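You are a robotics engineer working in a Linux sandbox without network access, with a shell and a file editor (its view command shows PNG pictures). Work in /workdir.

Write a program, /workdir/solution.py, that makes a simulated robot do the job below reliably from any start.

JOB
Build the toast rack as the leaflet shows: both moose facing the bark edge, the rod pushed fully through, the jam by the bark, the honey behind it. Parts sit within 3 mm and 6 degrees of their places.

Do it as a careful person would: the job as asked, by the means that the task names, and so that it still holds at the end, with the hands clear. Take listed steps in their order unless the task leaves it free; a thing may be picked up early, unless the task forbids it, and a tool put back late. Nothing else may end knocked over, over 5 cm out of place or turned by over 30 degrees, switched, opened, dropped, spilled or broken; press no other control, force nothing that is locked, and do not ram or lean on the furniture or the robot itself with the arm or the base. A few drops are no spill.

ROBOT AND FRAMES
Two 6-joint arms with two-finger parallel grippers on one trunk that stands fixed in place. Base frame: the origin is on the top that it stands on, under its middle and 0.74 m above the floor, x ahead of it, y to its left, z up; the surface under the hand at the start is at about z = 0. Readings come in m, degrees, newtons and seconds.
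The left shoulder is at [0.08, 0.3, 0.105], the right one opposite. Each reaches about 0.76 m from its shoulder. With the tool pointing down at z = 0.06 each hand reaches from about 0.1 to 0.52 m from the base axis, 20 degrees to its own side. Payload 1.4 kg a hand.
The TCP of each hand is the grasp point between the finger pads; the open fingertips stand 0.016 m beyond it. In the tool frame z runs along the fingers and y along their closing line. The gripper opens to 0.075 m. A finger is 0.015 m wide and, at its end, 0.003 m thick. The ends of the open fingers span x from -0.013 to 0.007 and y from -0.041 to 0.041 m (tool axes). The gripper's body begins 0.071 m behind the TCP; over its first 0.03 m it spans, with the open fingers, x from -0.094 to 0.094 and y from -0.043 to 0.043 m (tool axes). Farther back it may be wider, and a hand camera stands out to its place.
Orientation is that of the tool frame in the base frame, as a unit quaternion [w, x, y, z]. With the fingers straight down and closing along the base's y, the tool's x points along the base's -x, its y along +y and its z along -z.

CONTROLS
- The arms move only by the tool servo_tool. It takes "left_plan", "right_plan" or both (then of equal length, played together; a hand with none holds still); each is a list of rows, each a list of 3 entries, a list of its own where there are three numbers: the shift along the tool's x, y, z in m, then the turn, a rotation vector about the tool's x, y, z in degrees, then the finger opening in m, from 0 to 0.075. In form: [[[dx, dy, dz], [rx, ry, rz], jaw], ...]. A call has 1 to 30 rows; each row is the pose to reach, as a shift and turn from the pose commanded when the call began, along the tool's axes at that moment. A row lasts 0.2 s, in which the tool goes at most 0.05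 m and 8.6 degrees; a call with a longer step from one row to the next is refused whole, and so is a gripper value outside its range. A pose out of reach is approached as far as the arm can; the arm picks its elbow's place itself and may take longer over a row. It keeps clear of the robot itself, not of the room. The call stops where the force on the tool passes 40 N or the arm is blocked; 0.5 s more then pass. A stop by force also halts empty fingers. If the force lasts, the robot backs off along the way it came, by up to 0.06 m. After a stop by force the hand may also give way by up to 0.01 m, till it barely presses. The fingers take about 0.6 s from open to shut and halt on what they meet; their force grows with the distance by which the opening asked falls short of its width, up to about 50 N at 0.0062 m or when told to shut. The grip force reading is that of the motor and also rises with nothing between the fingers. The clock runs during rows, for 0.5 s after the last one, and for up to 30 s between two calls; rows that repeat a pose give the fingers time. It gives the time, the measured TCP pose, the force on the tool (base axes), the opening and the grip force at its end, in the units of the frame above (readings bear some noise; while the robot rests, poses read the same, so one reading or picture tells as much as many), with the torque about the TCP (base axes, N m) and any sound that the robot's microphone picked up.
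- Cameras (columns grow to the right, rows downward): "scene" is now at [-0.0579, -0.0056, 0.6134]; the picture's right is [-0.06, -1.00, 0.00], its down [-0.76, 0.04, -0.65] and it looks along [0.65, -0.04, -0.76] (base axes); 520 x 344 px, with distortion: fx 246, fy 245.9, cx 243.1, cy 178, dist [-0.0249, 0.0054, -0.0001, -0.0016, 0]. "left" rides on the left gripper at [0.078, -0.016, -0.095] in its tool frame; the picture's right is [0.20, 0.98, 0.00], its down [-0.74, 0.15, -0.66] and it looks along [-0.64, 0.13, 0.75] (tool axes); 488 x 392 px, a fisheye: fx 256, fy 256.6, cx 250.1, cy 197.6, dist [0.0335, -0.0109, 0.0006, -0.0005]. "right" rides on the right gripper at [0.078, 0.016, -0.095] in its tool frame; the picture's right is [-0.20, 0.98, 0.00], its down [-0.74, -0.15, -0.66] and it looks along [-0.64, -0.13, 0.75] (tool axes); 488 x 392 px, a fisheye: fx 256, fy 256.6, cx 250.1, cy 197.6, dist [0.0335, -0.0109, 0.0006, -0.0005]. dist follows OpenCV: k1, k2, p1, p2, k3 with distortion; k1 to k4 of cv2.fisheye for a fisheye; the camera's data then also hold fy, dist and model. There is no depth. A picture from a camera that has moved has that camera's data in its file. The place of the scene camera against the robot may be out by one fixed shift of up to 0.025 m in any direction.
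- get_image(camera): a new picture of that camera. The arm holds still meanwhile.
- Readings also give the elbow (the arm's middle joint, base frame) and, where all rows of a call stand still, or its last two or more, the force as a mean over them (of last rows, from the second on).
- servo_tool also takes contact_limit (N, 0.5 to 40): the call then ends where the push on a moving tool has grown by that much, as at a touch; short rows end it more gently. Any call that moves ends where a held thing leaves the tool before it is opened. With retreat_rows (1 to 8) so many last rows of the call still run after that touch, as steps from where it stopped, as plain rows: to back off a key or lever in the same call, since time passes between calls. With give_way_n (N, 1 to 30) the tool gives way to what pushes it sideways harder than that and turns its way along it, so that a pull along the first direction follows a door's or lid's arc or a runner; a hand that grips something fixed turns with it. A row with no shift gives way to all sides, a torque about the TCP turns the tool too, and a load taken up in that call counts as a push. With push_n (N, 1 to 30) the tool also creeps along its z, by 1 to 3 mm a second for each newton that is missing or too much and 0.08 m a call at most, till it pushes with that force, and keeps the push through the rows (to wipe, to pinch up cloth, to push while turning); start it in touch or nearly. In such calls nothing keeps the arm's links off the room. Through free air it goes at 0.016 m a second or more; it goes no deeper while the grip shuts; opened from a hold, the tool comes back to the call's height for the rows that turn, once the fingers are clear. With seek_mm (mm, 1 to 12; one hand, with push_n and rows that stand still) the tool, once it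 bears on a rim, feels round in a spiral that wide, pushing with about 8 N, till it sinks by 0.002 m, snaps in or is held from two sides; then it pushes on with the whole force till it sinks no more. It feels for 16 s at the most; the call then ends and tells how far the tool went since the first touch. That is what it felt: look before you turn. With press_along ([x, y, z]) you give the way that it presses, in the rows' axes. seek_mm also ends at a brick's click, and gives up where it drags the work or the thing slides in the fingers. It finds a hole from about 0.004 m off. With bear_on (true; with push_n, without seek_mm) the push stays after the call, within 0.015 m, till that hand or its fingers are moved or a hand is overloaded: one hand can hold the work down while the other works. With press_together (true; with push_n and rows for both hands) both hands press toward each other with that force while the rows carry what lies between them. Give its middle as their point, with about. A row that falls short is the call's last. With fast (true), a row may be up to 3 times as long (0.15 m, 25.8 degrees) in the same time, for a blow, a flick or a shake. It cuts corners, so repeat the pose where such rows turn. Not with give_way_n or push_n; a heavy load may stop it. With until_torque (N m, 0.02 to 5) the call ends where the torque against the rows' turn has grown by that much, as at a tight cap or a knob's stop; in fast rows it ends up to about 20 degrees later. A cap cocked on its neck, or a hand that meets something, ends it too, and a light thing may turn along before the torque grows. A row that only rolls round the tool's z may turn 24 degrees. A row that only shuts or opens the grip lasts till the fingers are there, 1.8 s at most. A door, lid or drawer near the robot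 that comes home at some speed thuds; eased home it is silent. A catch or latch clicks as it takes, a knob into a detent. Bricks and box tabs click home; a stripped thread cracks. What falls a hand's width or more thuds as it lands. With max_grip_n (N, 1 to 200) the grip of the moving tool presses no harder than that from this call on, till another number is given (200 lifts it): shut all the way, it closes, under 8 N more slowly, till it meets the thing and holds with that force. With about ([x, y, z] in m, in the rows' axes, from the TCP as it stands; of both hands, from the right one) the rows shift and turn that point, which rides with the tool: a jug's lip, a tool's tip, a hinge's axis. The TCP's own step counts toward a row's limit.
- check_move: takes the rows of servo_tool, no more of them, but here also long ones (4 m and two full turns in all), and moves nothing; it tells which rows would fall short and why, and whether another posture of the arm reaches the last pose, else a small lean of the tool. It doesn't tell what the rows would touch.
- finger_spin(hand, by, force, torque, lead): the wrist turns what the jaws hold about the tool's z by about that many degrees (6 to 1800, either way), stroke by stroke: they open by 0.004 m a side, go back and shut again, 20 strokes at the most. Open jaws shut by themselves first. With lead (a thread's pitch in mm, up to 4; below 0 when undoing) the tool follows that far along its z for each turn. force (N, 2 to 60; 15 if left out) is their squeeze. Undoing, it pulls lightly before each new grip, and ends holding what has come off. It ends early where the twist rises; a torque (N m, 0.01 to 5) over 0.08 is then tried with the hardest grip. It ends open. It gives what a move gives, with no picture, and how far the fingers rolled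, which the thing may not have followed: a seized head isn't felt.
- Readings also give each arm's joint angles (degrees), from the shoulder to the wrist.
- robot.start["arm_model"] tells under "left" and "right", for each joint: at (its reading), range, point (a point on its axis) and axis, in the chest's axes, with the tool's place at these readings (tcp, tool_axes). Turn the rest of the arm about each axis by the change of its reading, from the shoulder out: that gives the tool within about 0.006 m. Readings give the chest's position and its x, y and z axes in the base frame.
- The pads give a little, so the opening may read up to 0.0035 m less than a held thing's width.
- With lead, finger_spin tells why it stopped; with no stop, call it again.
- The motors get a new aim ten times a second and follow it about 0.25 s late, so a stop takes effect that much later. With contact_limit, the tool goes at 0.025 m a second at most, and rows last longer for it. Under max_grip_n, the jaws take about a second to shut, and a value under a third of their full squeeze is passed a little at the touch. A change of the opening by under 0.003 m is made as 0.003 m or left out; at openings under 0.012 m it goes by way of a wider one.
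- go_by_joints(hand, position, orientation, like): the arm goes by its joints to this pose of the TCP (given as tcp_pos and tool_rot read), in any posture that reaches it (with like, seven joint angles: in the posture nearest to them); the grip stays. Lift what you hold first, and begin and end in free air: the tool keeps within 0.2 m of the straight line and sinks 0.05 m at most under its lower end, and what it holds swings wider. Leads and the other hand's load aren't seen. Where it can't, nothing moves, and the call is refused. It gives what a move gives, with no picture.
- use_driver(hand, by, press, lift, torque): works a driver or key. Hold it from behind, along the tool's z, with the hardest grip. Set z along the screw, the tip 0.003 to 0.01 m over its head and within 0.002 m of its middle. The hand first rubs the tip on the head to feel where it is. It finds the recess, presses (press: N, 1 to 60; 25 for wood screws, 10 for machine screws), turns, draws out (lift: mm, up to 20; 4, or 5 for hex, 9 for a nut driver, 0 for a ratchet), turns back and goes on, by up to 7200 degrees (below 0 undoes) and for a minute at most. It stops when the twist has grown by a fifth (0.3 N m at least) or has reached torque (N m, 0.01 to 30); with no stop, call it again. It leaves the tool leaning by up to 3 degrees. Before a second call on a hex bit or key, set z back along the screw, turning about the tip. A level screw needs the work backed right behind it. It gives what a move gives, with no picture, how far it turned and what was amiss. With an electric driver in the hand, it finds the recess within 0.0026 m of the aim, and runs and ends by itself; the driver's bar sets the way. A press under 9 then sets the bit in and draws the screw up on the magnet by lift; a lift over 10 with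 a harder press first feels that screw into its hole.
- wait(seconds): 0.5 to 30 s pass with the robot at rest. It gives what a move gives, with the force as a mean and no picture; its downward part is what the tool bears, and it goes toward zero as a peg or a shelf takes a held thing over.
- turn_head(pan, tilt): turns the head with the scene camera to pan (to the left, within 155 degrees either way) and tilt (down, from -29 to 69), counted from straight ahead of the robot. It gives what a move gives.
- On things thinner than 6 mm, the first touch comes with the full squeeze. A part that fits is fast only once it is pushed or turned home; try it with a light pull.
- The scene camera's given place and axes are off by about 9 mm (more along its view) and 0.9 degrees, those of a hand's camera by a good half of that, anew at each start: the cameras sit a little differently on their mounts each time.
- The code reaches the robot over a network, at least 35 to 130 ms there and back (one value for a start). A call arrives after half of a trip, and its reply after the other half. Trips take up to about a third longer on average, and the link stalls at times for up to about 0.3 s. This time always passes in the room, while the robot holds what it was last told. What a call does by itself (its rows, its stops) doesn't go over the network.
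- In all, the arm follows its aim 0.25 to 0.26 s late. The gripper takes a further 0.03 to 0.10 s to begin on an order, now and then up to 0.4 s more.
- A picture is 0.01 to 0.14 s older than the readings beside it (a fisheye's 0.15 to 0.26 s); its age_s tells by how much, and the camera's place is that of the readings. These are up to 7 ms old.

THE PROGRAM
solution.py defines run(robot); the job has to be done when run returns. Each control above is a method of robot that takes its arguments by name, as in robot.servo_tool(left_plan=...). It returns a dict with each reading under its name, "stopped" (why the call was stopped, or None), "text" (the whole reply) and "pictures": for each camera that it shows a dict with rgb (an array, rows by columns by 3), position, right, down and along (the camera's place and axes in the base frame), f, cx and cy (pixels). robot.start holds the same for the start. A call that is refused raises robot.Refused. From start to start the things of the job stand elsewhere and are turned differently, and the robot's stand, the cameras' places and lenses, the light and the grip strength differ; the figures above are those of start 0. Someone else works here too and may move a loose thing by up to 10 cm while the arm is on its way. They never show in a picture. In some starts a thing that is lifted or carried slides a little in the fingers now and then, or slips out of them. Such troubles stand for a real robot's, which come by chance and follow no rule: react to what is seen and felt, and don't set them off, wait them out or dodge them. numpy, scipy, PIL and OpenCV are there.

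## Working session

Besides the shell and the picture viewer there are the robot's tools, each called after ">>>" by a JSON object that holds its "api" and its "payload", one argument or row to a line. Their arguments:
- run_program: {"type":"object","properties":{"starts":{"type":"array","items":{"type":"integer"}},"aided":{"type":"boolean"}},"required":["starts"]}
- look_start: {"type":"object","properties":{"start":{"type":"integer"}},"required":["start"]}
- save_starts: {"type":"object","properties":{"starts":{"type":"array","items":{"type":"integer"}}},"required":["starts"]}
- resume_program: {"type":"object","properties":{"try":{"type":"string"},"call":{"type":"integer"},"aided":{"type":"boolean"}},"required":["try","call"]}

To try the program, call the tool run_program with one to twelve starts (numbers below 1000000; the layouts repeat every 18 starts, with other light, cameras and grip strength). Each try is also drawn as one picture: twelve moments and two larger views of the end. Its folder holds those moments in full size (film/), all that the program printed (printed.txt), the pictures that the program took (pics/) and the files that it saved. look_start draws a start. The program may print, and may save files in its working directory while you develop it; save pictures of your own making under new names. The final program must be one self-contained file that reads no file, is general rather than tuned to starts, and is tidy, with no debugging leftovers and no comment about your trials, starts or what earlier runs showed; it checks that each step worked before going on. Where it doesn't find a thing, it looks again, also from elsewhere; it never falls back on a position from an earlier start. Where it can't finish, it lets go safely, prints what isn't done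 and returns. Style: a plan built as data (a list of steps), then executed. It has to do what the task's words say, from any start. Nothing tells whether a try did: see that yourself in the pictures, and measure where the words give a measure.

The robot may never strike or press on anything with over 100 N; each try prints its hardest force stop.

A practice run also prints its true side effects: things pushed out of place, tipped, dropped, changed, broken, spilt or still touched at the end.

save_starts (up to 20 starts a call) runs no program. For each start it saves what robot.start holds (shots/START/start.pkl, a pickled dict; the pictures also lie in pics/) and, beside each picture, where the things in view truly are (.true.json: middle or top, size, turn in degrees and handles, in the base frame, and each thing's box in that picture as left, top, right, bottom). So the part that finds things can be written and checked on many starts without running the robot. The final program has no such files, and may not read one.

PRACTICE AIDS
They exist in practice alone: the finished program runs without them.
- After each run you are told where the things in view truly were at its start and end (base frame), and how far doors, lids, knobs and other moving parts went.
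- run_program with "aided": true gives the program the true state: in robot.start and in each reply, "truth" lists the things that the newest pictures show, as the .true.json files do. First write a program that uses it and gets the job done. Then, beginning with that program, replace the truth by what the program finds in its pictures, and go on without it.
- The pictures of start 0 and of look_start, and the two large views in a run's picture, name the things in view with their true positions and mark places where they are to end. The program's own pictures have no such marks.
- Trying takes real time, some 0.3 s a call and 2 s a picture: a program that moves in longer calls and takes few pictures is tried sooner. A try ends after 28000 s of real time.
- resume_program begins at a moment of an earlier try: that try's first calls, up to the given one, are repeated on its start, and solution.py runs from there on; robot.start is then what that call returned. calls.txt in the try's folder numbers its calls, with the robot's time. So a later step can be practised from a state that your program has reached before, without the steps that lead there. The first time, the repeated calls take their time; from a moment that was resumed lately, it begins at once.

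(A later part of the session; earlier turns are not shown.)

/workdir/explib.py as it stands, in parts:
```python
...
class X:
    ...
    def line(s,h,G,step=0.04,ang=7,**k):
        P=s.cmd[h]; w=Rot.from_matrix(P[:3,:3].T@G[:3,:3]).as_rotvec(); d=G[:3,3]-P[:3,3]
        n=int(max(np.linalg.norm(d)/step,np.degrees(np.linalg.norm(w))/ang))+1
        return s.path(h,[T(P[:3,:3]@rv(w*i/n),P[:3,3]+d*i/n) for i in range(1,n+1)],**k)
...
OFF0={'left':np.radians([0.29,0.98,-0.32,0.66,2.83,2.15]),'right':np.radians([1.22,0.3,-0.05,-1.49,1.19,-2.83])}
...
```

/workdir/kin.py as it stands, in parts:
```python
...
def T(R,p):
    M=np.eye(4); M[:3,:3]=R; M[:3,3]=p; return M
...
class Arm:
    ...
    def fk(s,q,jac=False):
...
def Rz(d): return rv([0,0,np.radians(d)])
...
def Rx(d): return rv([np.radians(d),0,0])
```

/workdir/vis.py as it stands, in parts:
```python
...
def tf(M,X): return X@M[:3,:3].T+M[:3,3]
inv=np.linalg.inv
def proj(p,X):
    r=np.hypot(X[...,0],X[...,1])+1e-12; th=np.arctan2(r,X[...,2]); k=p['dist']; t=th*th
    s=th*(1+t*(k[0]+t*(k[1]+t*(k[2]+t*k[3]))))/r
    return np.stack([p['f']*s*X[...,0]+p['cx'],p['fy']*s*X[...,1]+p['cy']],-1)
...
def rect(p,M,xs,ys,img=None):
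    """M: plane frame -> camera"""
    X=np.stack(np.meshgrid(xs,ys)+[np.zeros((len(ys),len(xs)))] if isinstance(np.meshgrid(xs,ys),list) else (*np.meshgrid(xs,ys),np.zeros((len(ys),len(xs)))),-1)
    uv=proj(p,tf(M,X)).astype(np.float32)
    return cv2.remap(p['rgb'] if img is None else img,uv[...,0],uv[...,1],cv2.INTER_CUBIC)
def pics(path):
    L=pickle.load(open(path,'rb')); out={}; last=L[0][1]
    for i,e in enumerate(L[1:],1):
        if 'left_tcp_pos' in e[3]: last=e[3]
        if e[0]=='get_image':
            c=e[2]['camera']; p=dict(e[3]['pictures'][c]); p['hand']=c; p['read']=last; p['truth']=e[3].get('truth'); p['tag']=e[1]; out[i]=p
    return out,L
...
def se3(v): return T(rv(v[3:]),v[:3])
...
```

View /workdir/v/a.png

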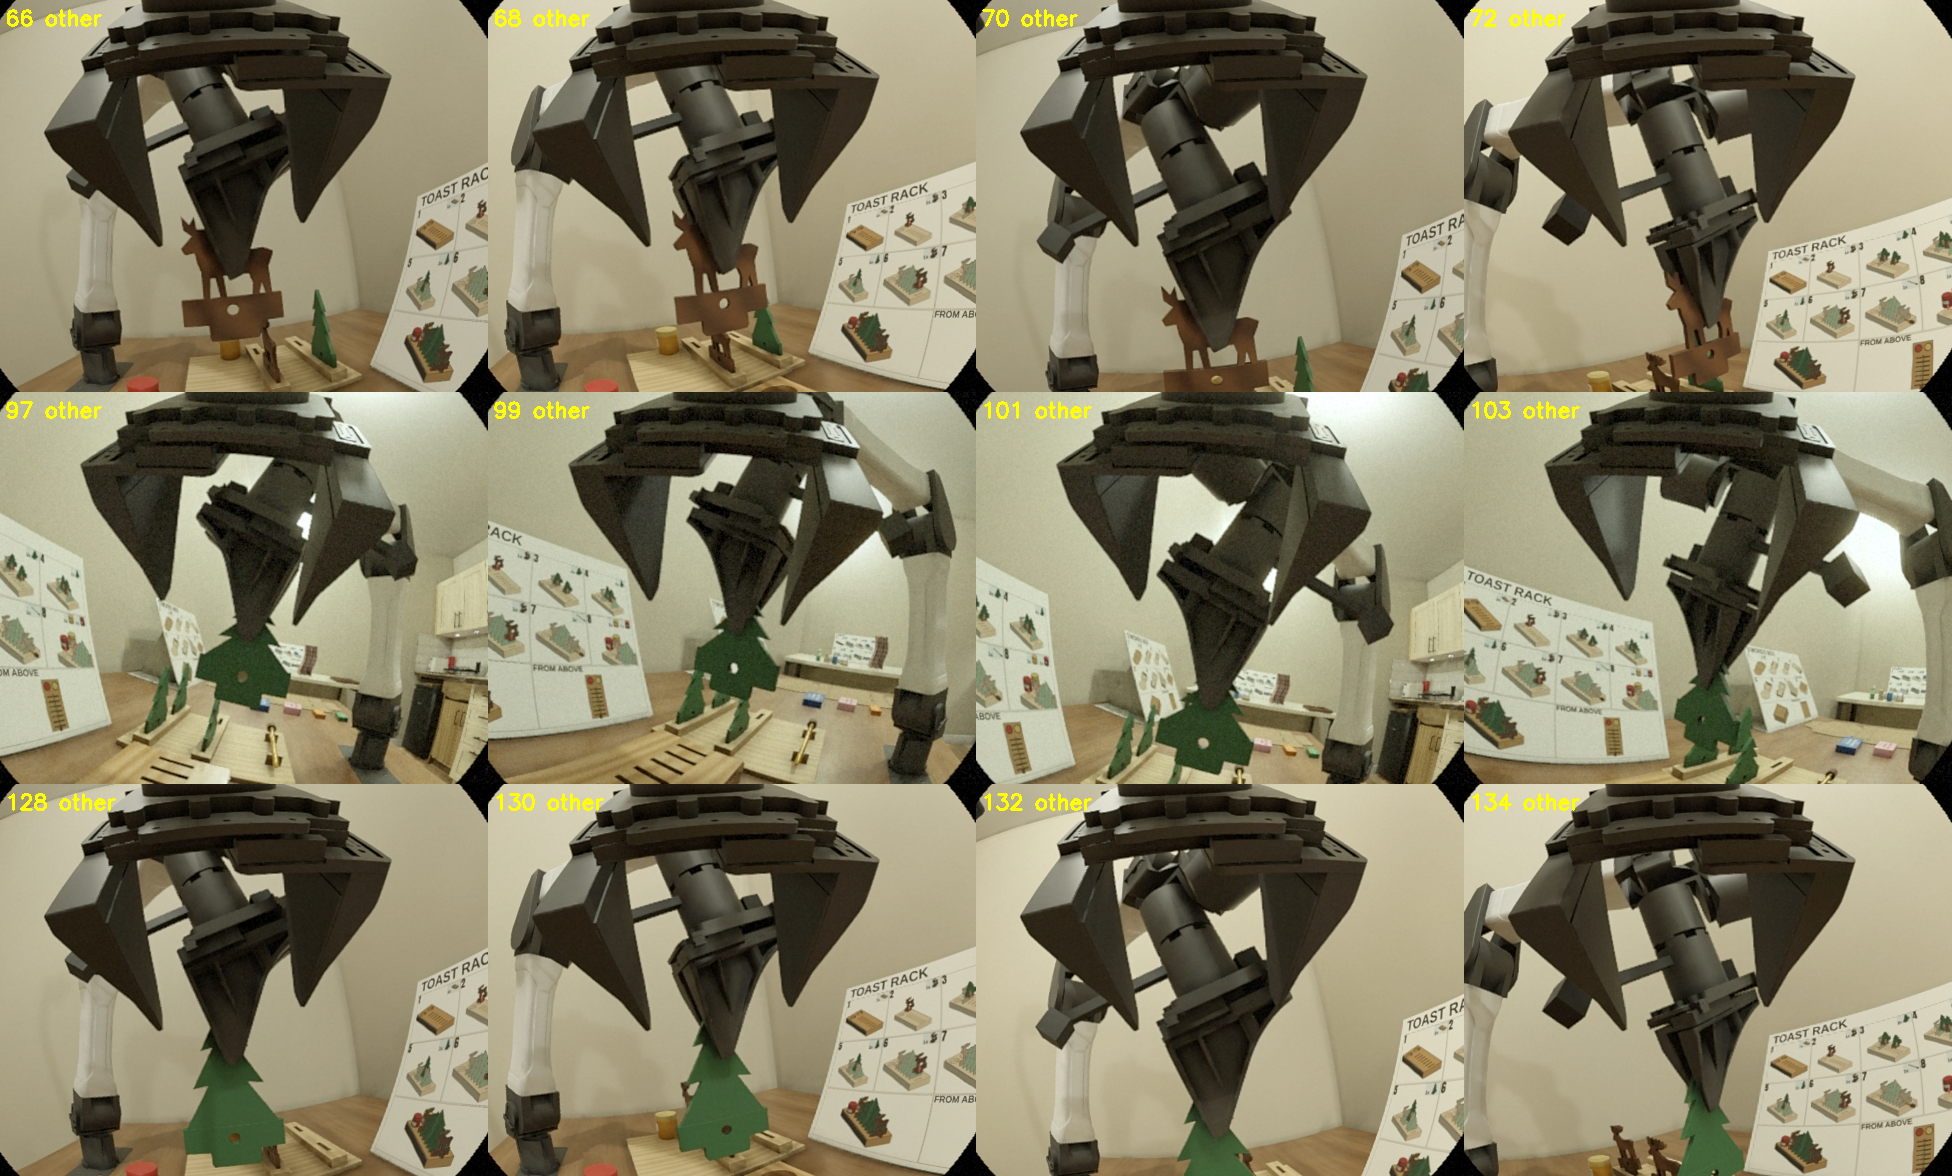

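View /workdir/v/b.png

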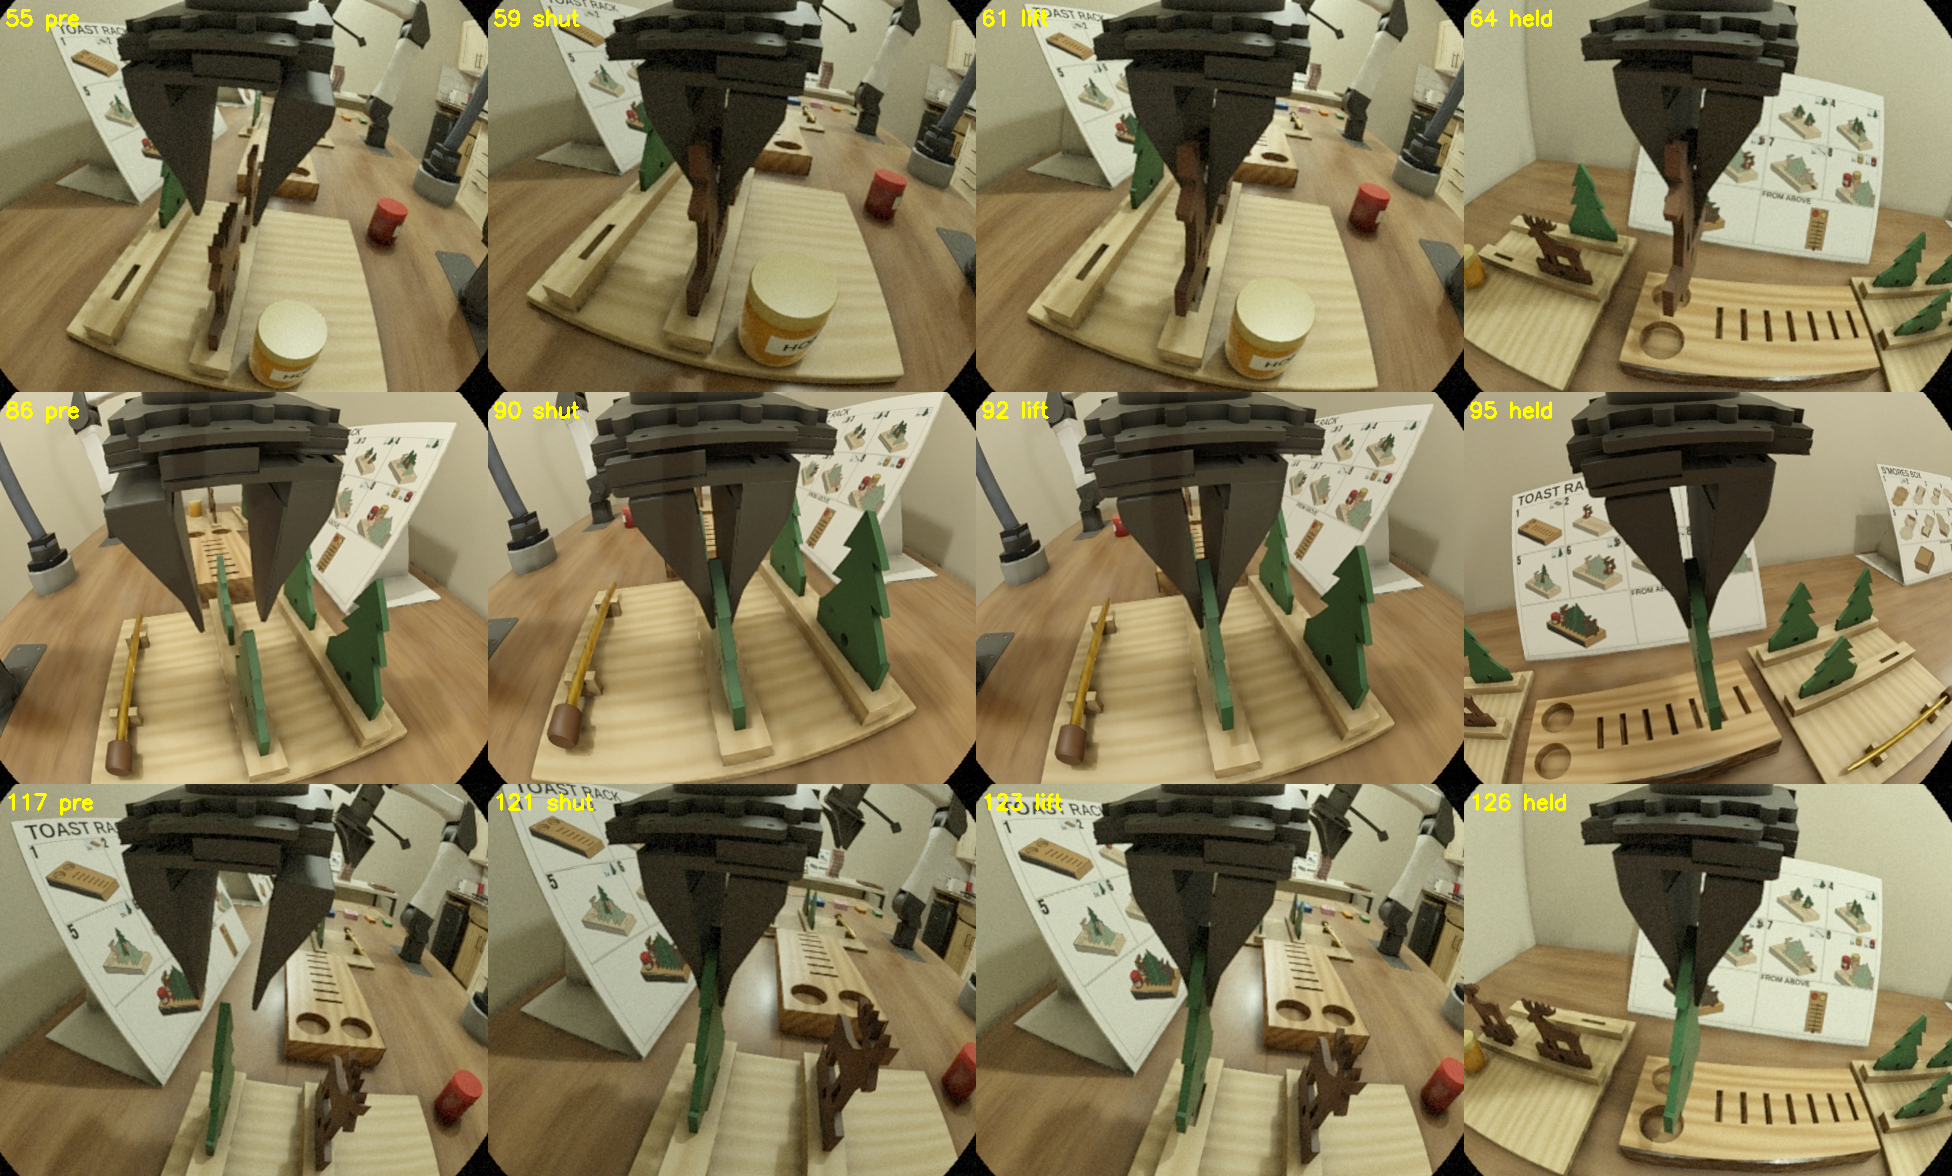

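```bash
cd /workdir; cat > cal0.py <<'E'
from vis import *
from explib import OFF0
K0={'left':T(np.array([[0.2026, 0.9793, -0.0002], [-0.7386, 0.1527, -0.6566], [-0.6429, 0.1332, 0.7542]]).T,np.array([78.2613,-16.1349,-96.3207])/1000),
    'right':T(np.array([[-0.2032, 0.9791, -0.0], [-0.7383, -0.1532, -0.6569], [-0.6432, -0.1334, 0.754]]).T,np.array([78.0196,16.6785,-94.67])/1000)}
for k in K0.values(): u,_,vt=np.linalg.svd(k[:3,:3]); k[:3,:3]=u@vt
DK={'left':se3(np.r_[-0.0048,-0.0002,-0.0119,np.radians([0,0.03,0.11])]),'right':se3(np.r_[-0.0045,0.0055,-0.0064,np.radians([-0.91,0.33,0.3])])}
def truetool(st,read,h):
    A=Arm(st,h); return A.fk(np.radians(np.array(read[h+'_joint angles'])[A.idx])+OFF0[h])
def truecam(st,p): return truetool(st,p['read'],p['hand'])@K0[p['hand']]@DK[p['hand']]
# panel frame: x along width, y up, z normal
def panelT(c,yaw,foot): return T(Rz(yaw)@Rx(90),[c[0],c[1],foot])
E
python3 - <<'E'
from cal0 import *
P,L=pics('runs/005_start0/log.pkl'); st=L[0][1]
xs=np.arange(-0.06,0.06,0.0004); ys=np.arange(0.14,-0.01,-0.0004)
o=[]
tr=[t for t in st['truth'] if 'panel' in t['name'] or 'divider' in t['name']]
for i,p in P.items():
    if p['tag']!='front': continue
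    for t in tr:
        if (t['centre'][1]>0)!=(p['hand']=='left'): continue
        M=inv(truecam(st,p))@panelT(t['centre'],t['yaw'],0.0125)@se3([0,0,0.003,0,0,0])
        c=proj(p,tf(M,np.array([[0,0.015,0],[0,t['size'][2],0]])))
        d=np.linalg.norm(M[:3,3]); cosv=abs(M[:3,2]@M[:3,3])/d
        if c[0,1]>8 and c[1,1]<290 and cosv>0.6 and 60<c[0,0]<430:
            im=rect(p,M,xs,ys)[:,:,::-1]; im=(255*(im/255.)**0.6).astype(np.uint8); cv2.putText(im,f"{i} {t['name'][:5]} {t['centre'][1]}",(5,20),0,0.6,(0,255,255),2); o.append(im)
print(len(o)); cols=7
while len(o)%cols: o.append(o[0]*0)
cv2.imwrite('v/a.png',np.vstack([np.hstack(o[r*cols:r*cols+cols]) for r in range(len(o)//cols)]))
E
```

```text
32
```

View /workdir/v/a.png

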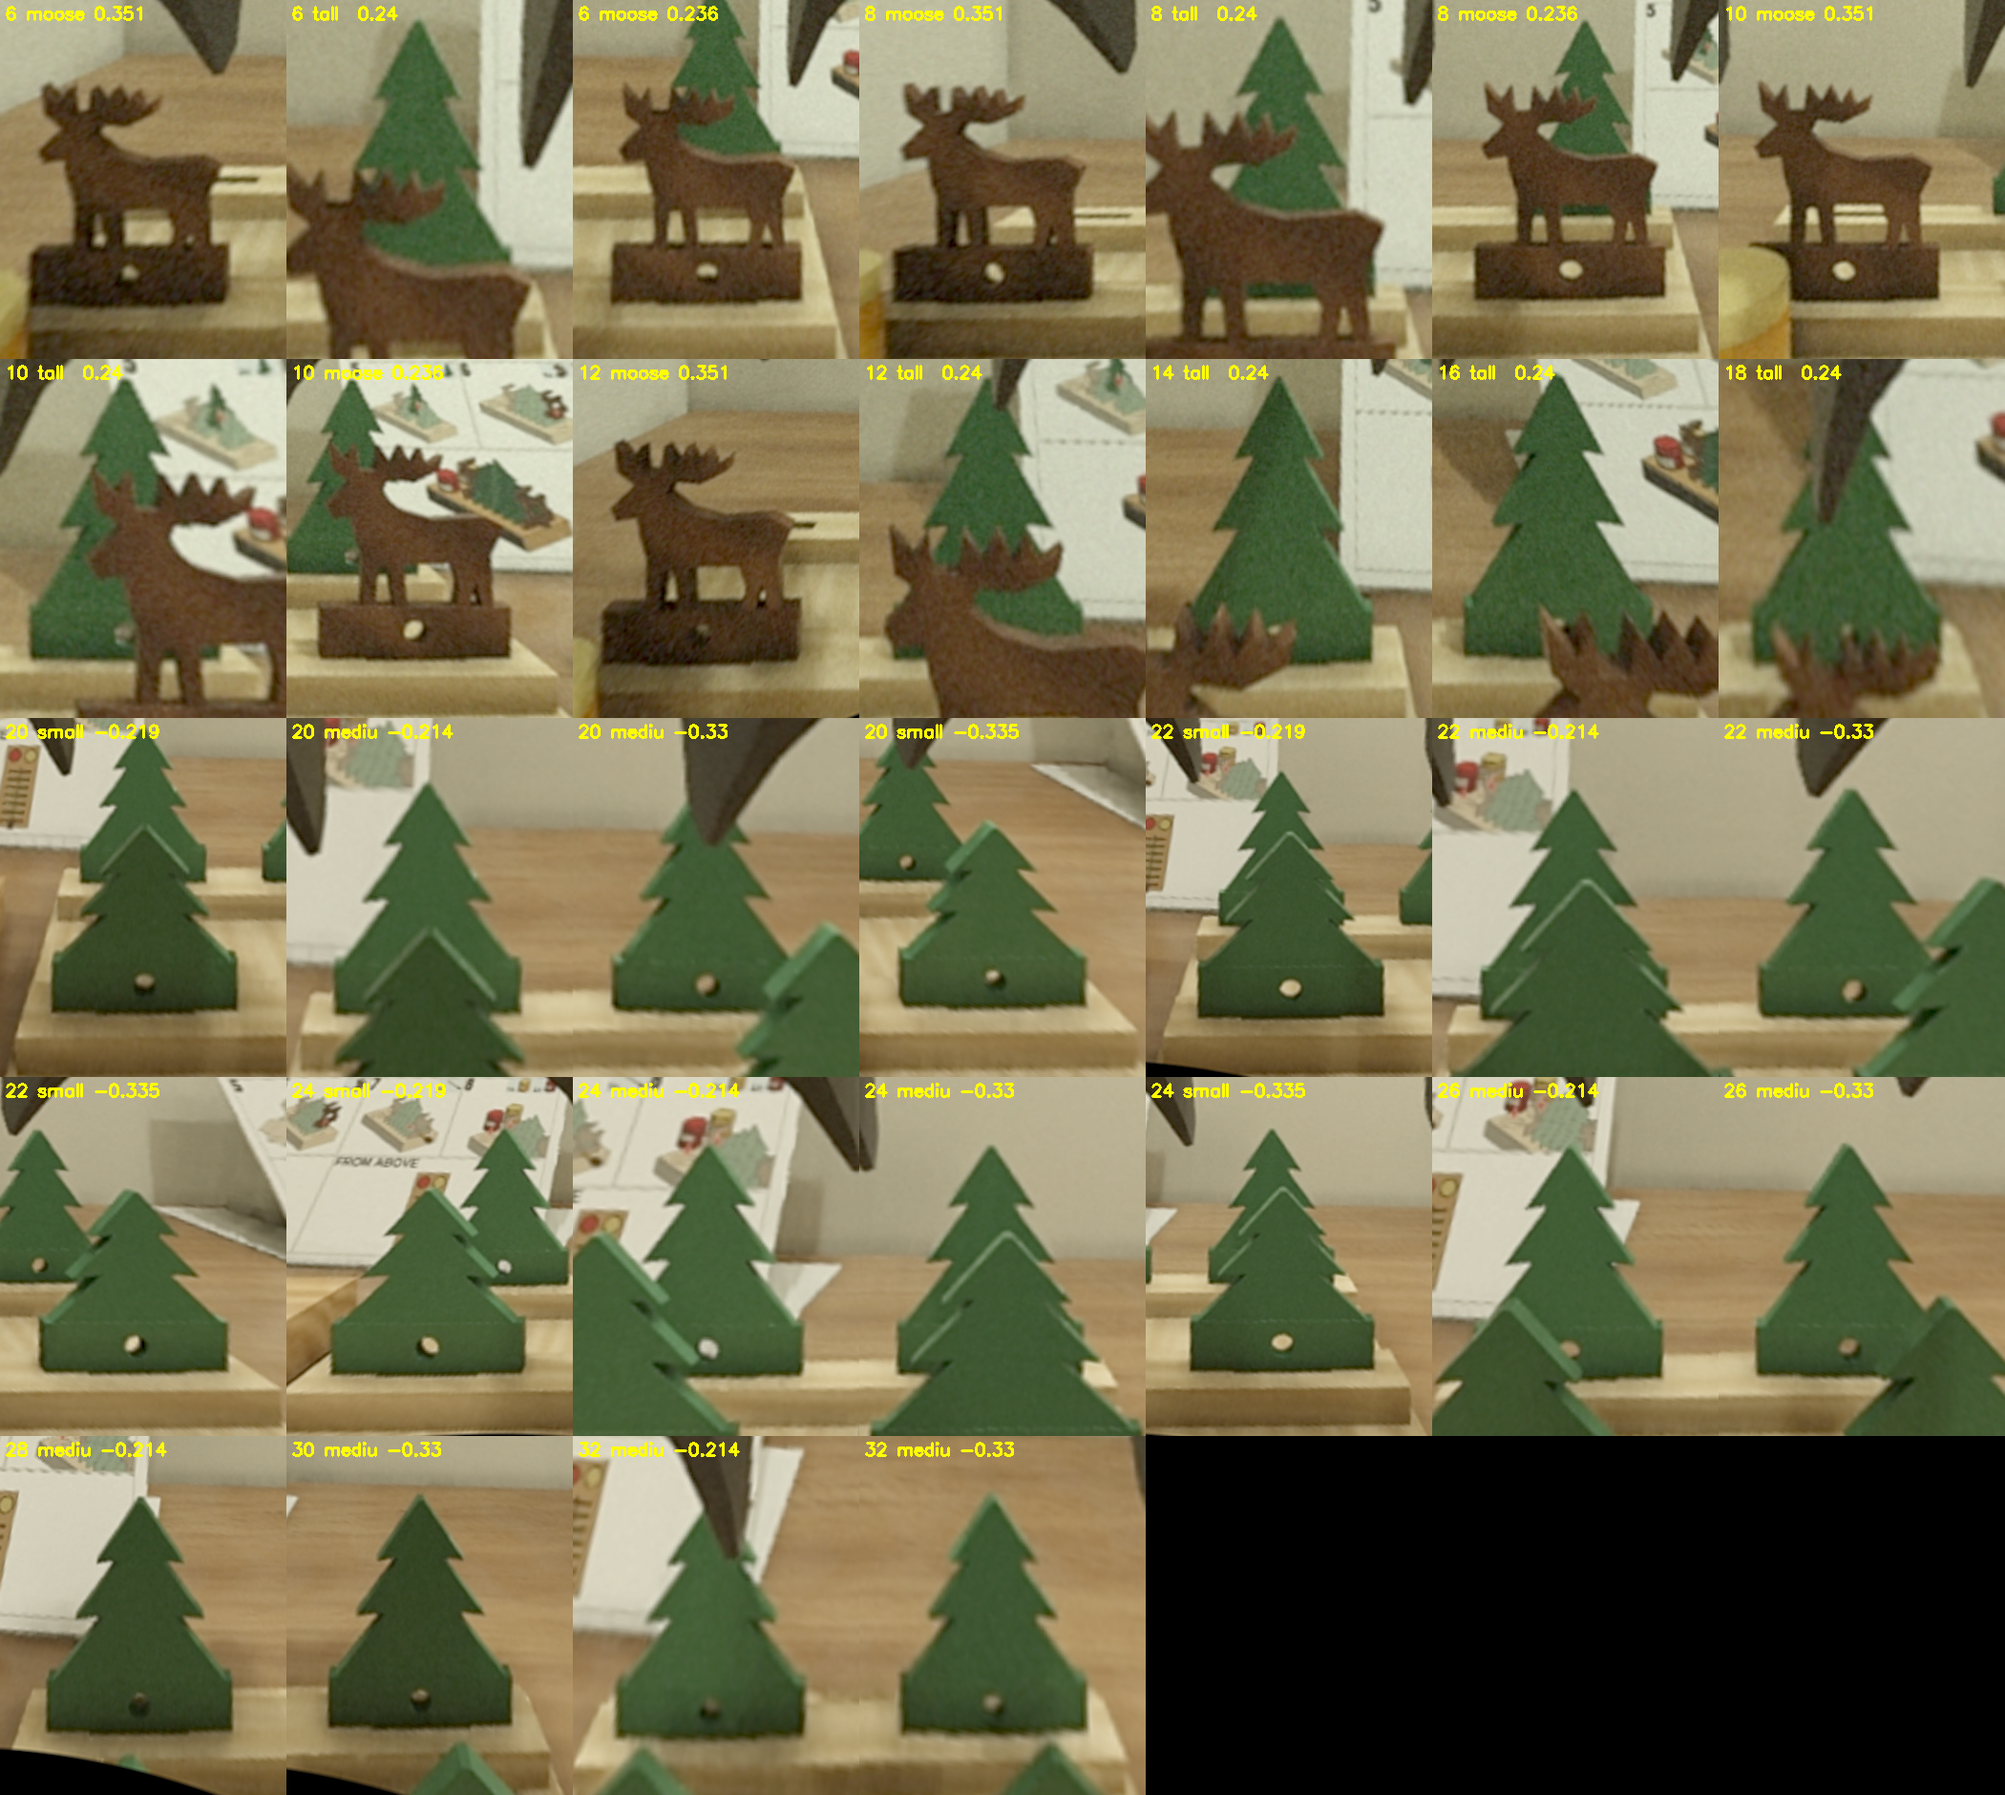

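```bash
cd /workdir; python3 - <<'E'
from cal0 import *
P,L=pics('runs/005_start0/log.pkl'); st=L[0][1]
res=0.00016
xs=np.arange(-0.048,0.048,res); ys=np.arange(0.135,-0.005,-res)
o=[]
tr=[t for t in st['truth'] if 'panel' in t['name'] or 'divider' in t['name']]
for i,n,y in [(10,'moose',0.351),(8,'moose',0.236),(14,'tall',0.24)]:
    t=[t for t in tr if n in t['name'] and t['centre'][1]==y][0]; p=P[i]
    M=inv(truecam(st,p))@panelT(t['centre'],t['yaw'],0.012)@se3([0,0,0.003,0,0,0])
    im=rect(p,M,xs,ys)[:,:,::-1]; im=(255*(im/255.)**0.6).astype(np.uint8)
    for v in range(-40,41,10):
        u=int((v/1000+0.048)/res); cv2.line(im,(u,0),(u,2000),(255,255,0),1); cv2.putText(im,str(v),(u+2,12),0,0.45,(255,0,0),1)
    for v in range(0,131,10):
        u=int((0.135-v/1000)/res); cv2.line(im,(0,u),(2000,u),(255,255,0),1); cv2.putText(im,str(v),(2,u-2),0,0.45,(255,0,0),1)
    o.append(im)
cv2.imwrite('v/a.png',np.hstack(o))
E
```

```text
(no output)
```

View /workdir/v/a.png

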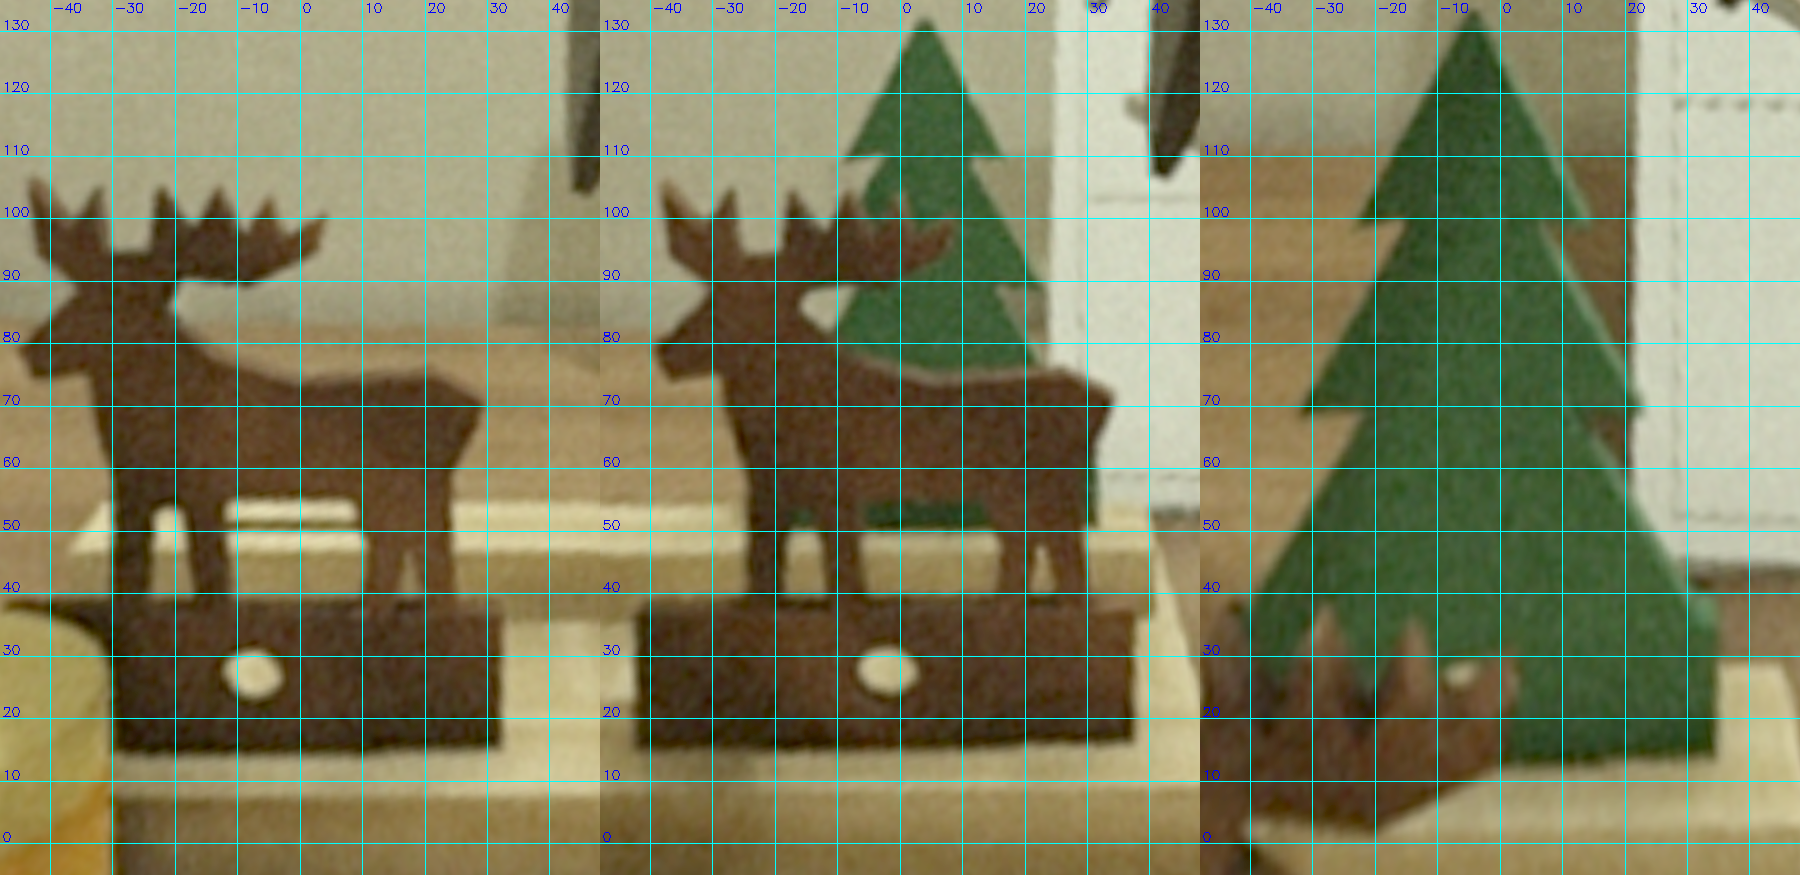

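```bash
cd /workdir; python3 - <<'E'
from cal0 import *
P,L=pics('runs/005_start0/log.pkl'); st=L[0][1]
res=0.0005
xs=np.arange(-0.15,0.15,res); ys=np.arange(0.15,-0.15,-res)
o=[]
for i,n,z in [(18,'moose parts',0.026),(59,'moose parts',0.026),(32,'fir parts',0.026),(36,'fir parts',0.027),(40,'fir parts',0.027),(44,'fir parts',0.027)]:
    t=[t for t in st['truth'] if n in t['name']][0]; p=P[i]
    M=inv(truecam(st,p))@T(Rz(t['yaw']),t['centre'][:2]+[z])
    im=rect(p,M,xs,ys)[:,:,::-1]; im=(255*(im/255.)**0.8).astype(np.uint8)
    for v in range(-140,141,20):
        u=int((v/1000+0.15)/res); cv2.line(im,(u,0),(u,2000),(255,255,0),1); cv2.putText(im,str(v),(u+2,12),0,0.35,(255,0,0),1)
        u=int((0.15-v/1000)/res); cv2.line(im,(0,u),(2000,u),(255,255,0),1); cv2.putText(im,str(v),(2,u-2),0,0.35,(255,0,0),1)
    o.append(im)
cv2.imwrite('v/a.png',np.vstack([np.hstack(o[:3]),np.hstack(o[3:])]))
print([(i,p['tag']) for i,p in P.items() if p['tag']=='rod'])
E
```

```text
[(36, 'rod'), (40, 'rod'), (44, 'rod'), (48, 'rod'), (52, 'rod')]
```

View /workdir/v/a.png

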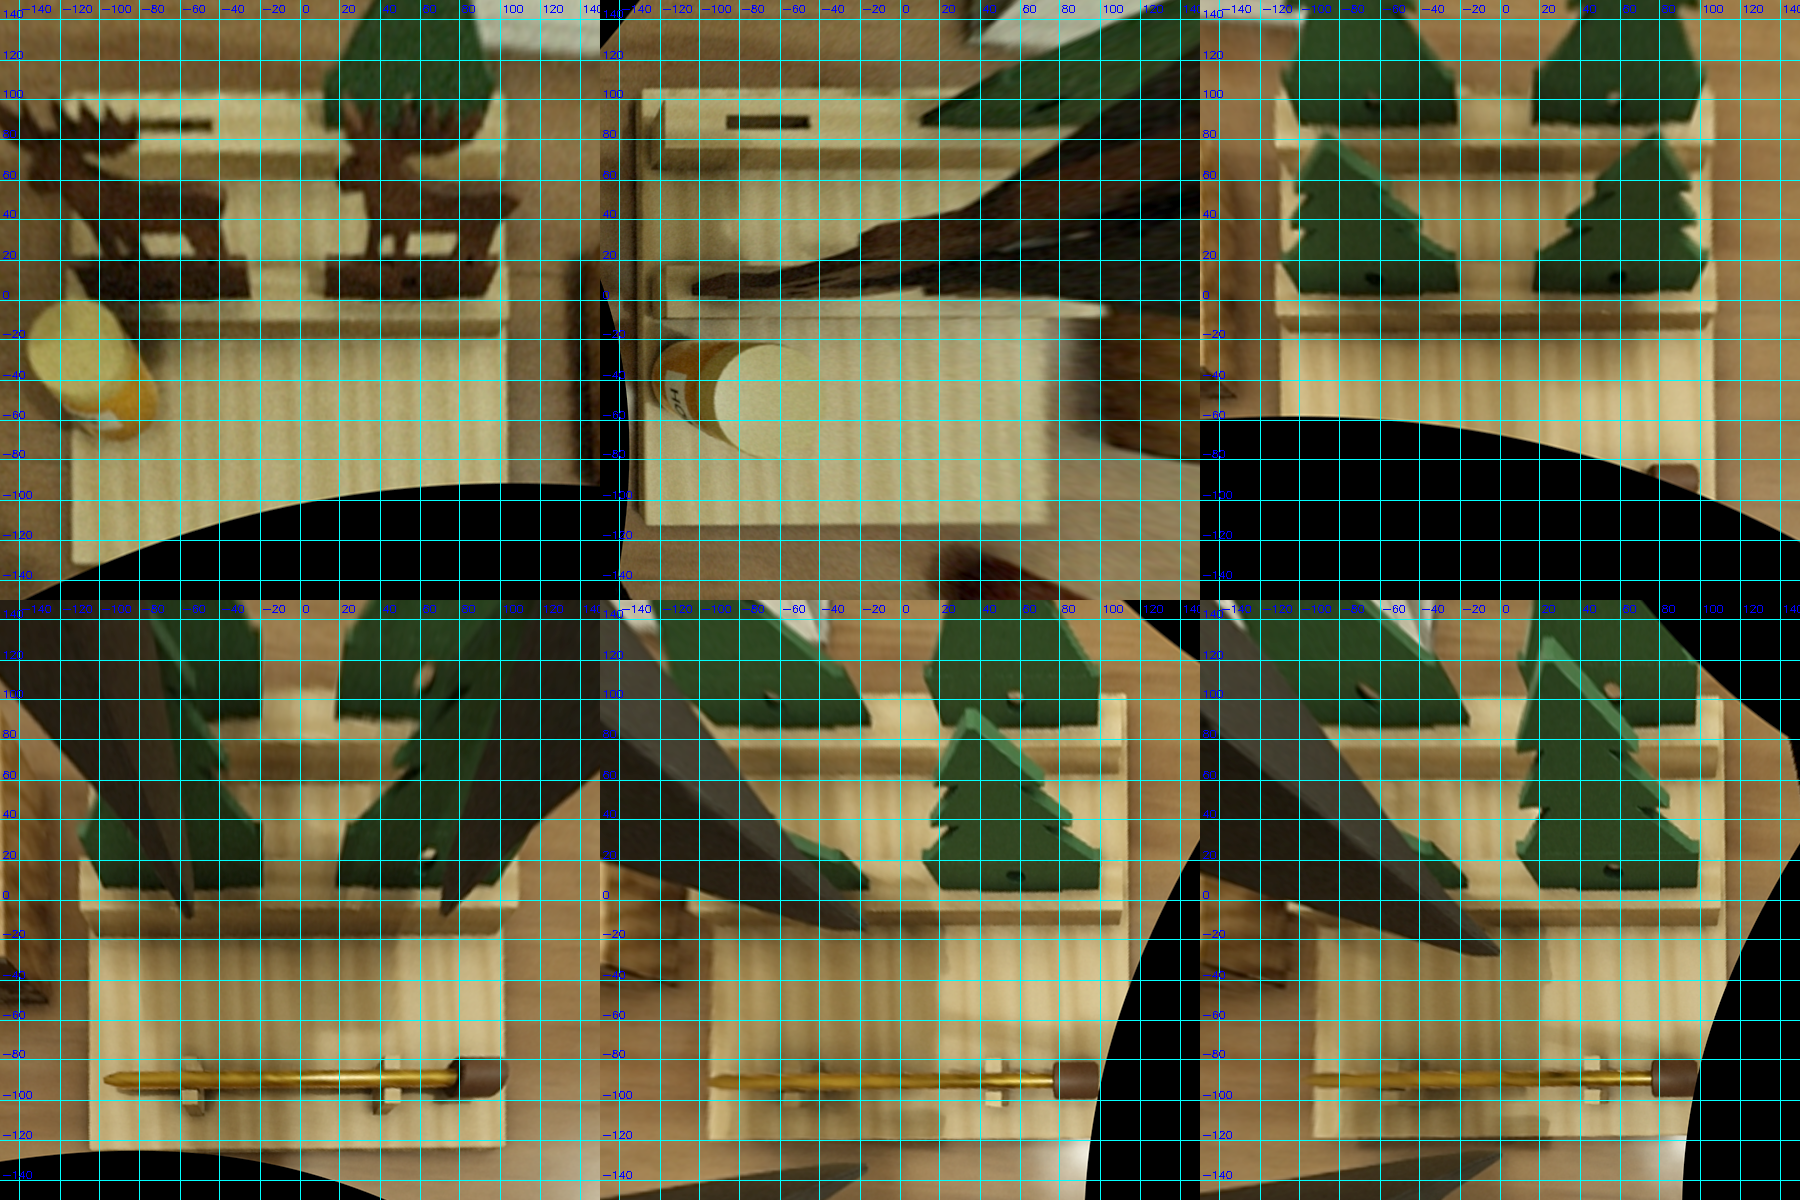

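```bash
cd /workdir; python3 - <<'E'
from cal0 import *
P,L=pics('runs/004_start4/log.pkl')
o=[]
for i,p in P.items():
    if p['tag']=='jaw' and p['hand']=='right' and p['read']['right_finger_gap'] in(0.075,0.0251):
        print(i)
        im=p['rgb'][120:360,60:480,::-1]; im=(255*(im/255.)**0.5).astype(np.uint8); s=4; im=cv2.resize(im,None,fx=s,fy=s,interpolation=cv2.INTER_CUBIC)
        for u in range(60,480,20):
            for v in range(120,360,20): cv2.circle(im,(int((u-60+.5)*s),int((v-120+.5)*s)),1,(0,0,255),-1)
            cv2.putText(im,str(u),(int((u-60)*s),12),0,0.4,(255,0,0),1)
        for v in range(120,360,20): cv2.putText(im,str(v),(0,int((v-120)*s)+5),0,0.4,(255,0,0),1)
        o.append(im)
cv2.imwrite('v/a.png',np.vstack(o))
E
```

```text
130
134
```

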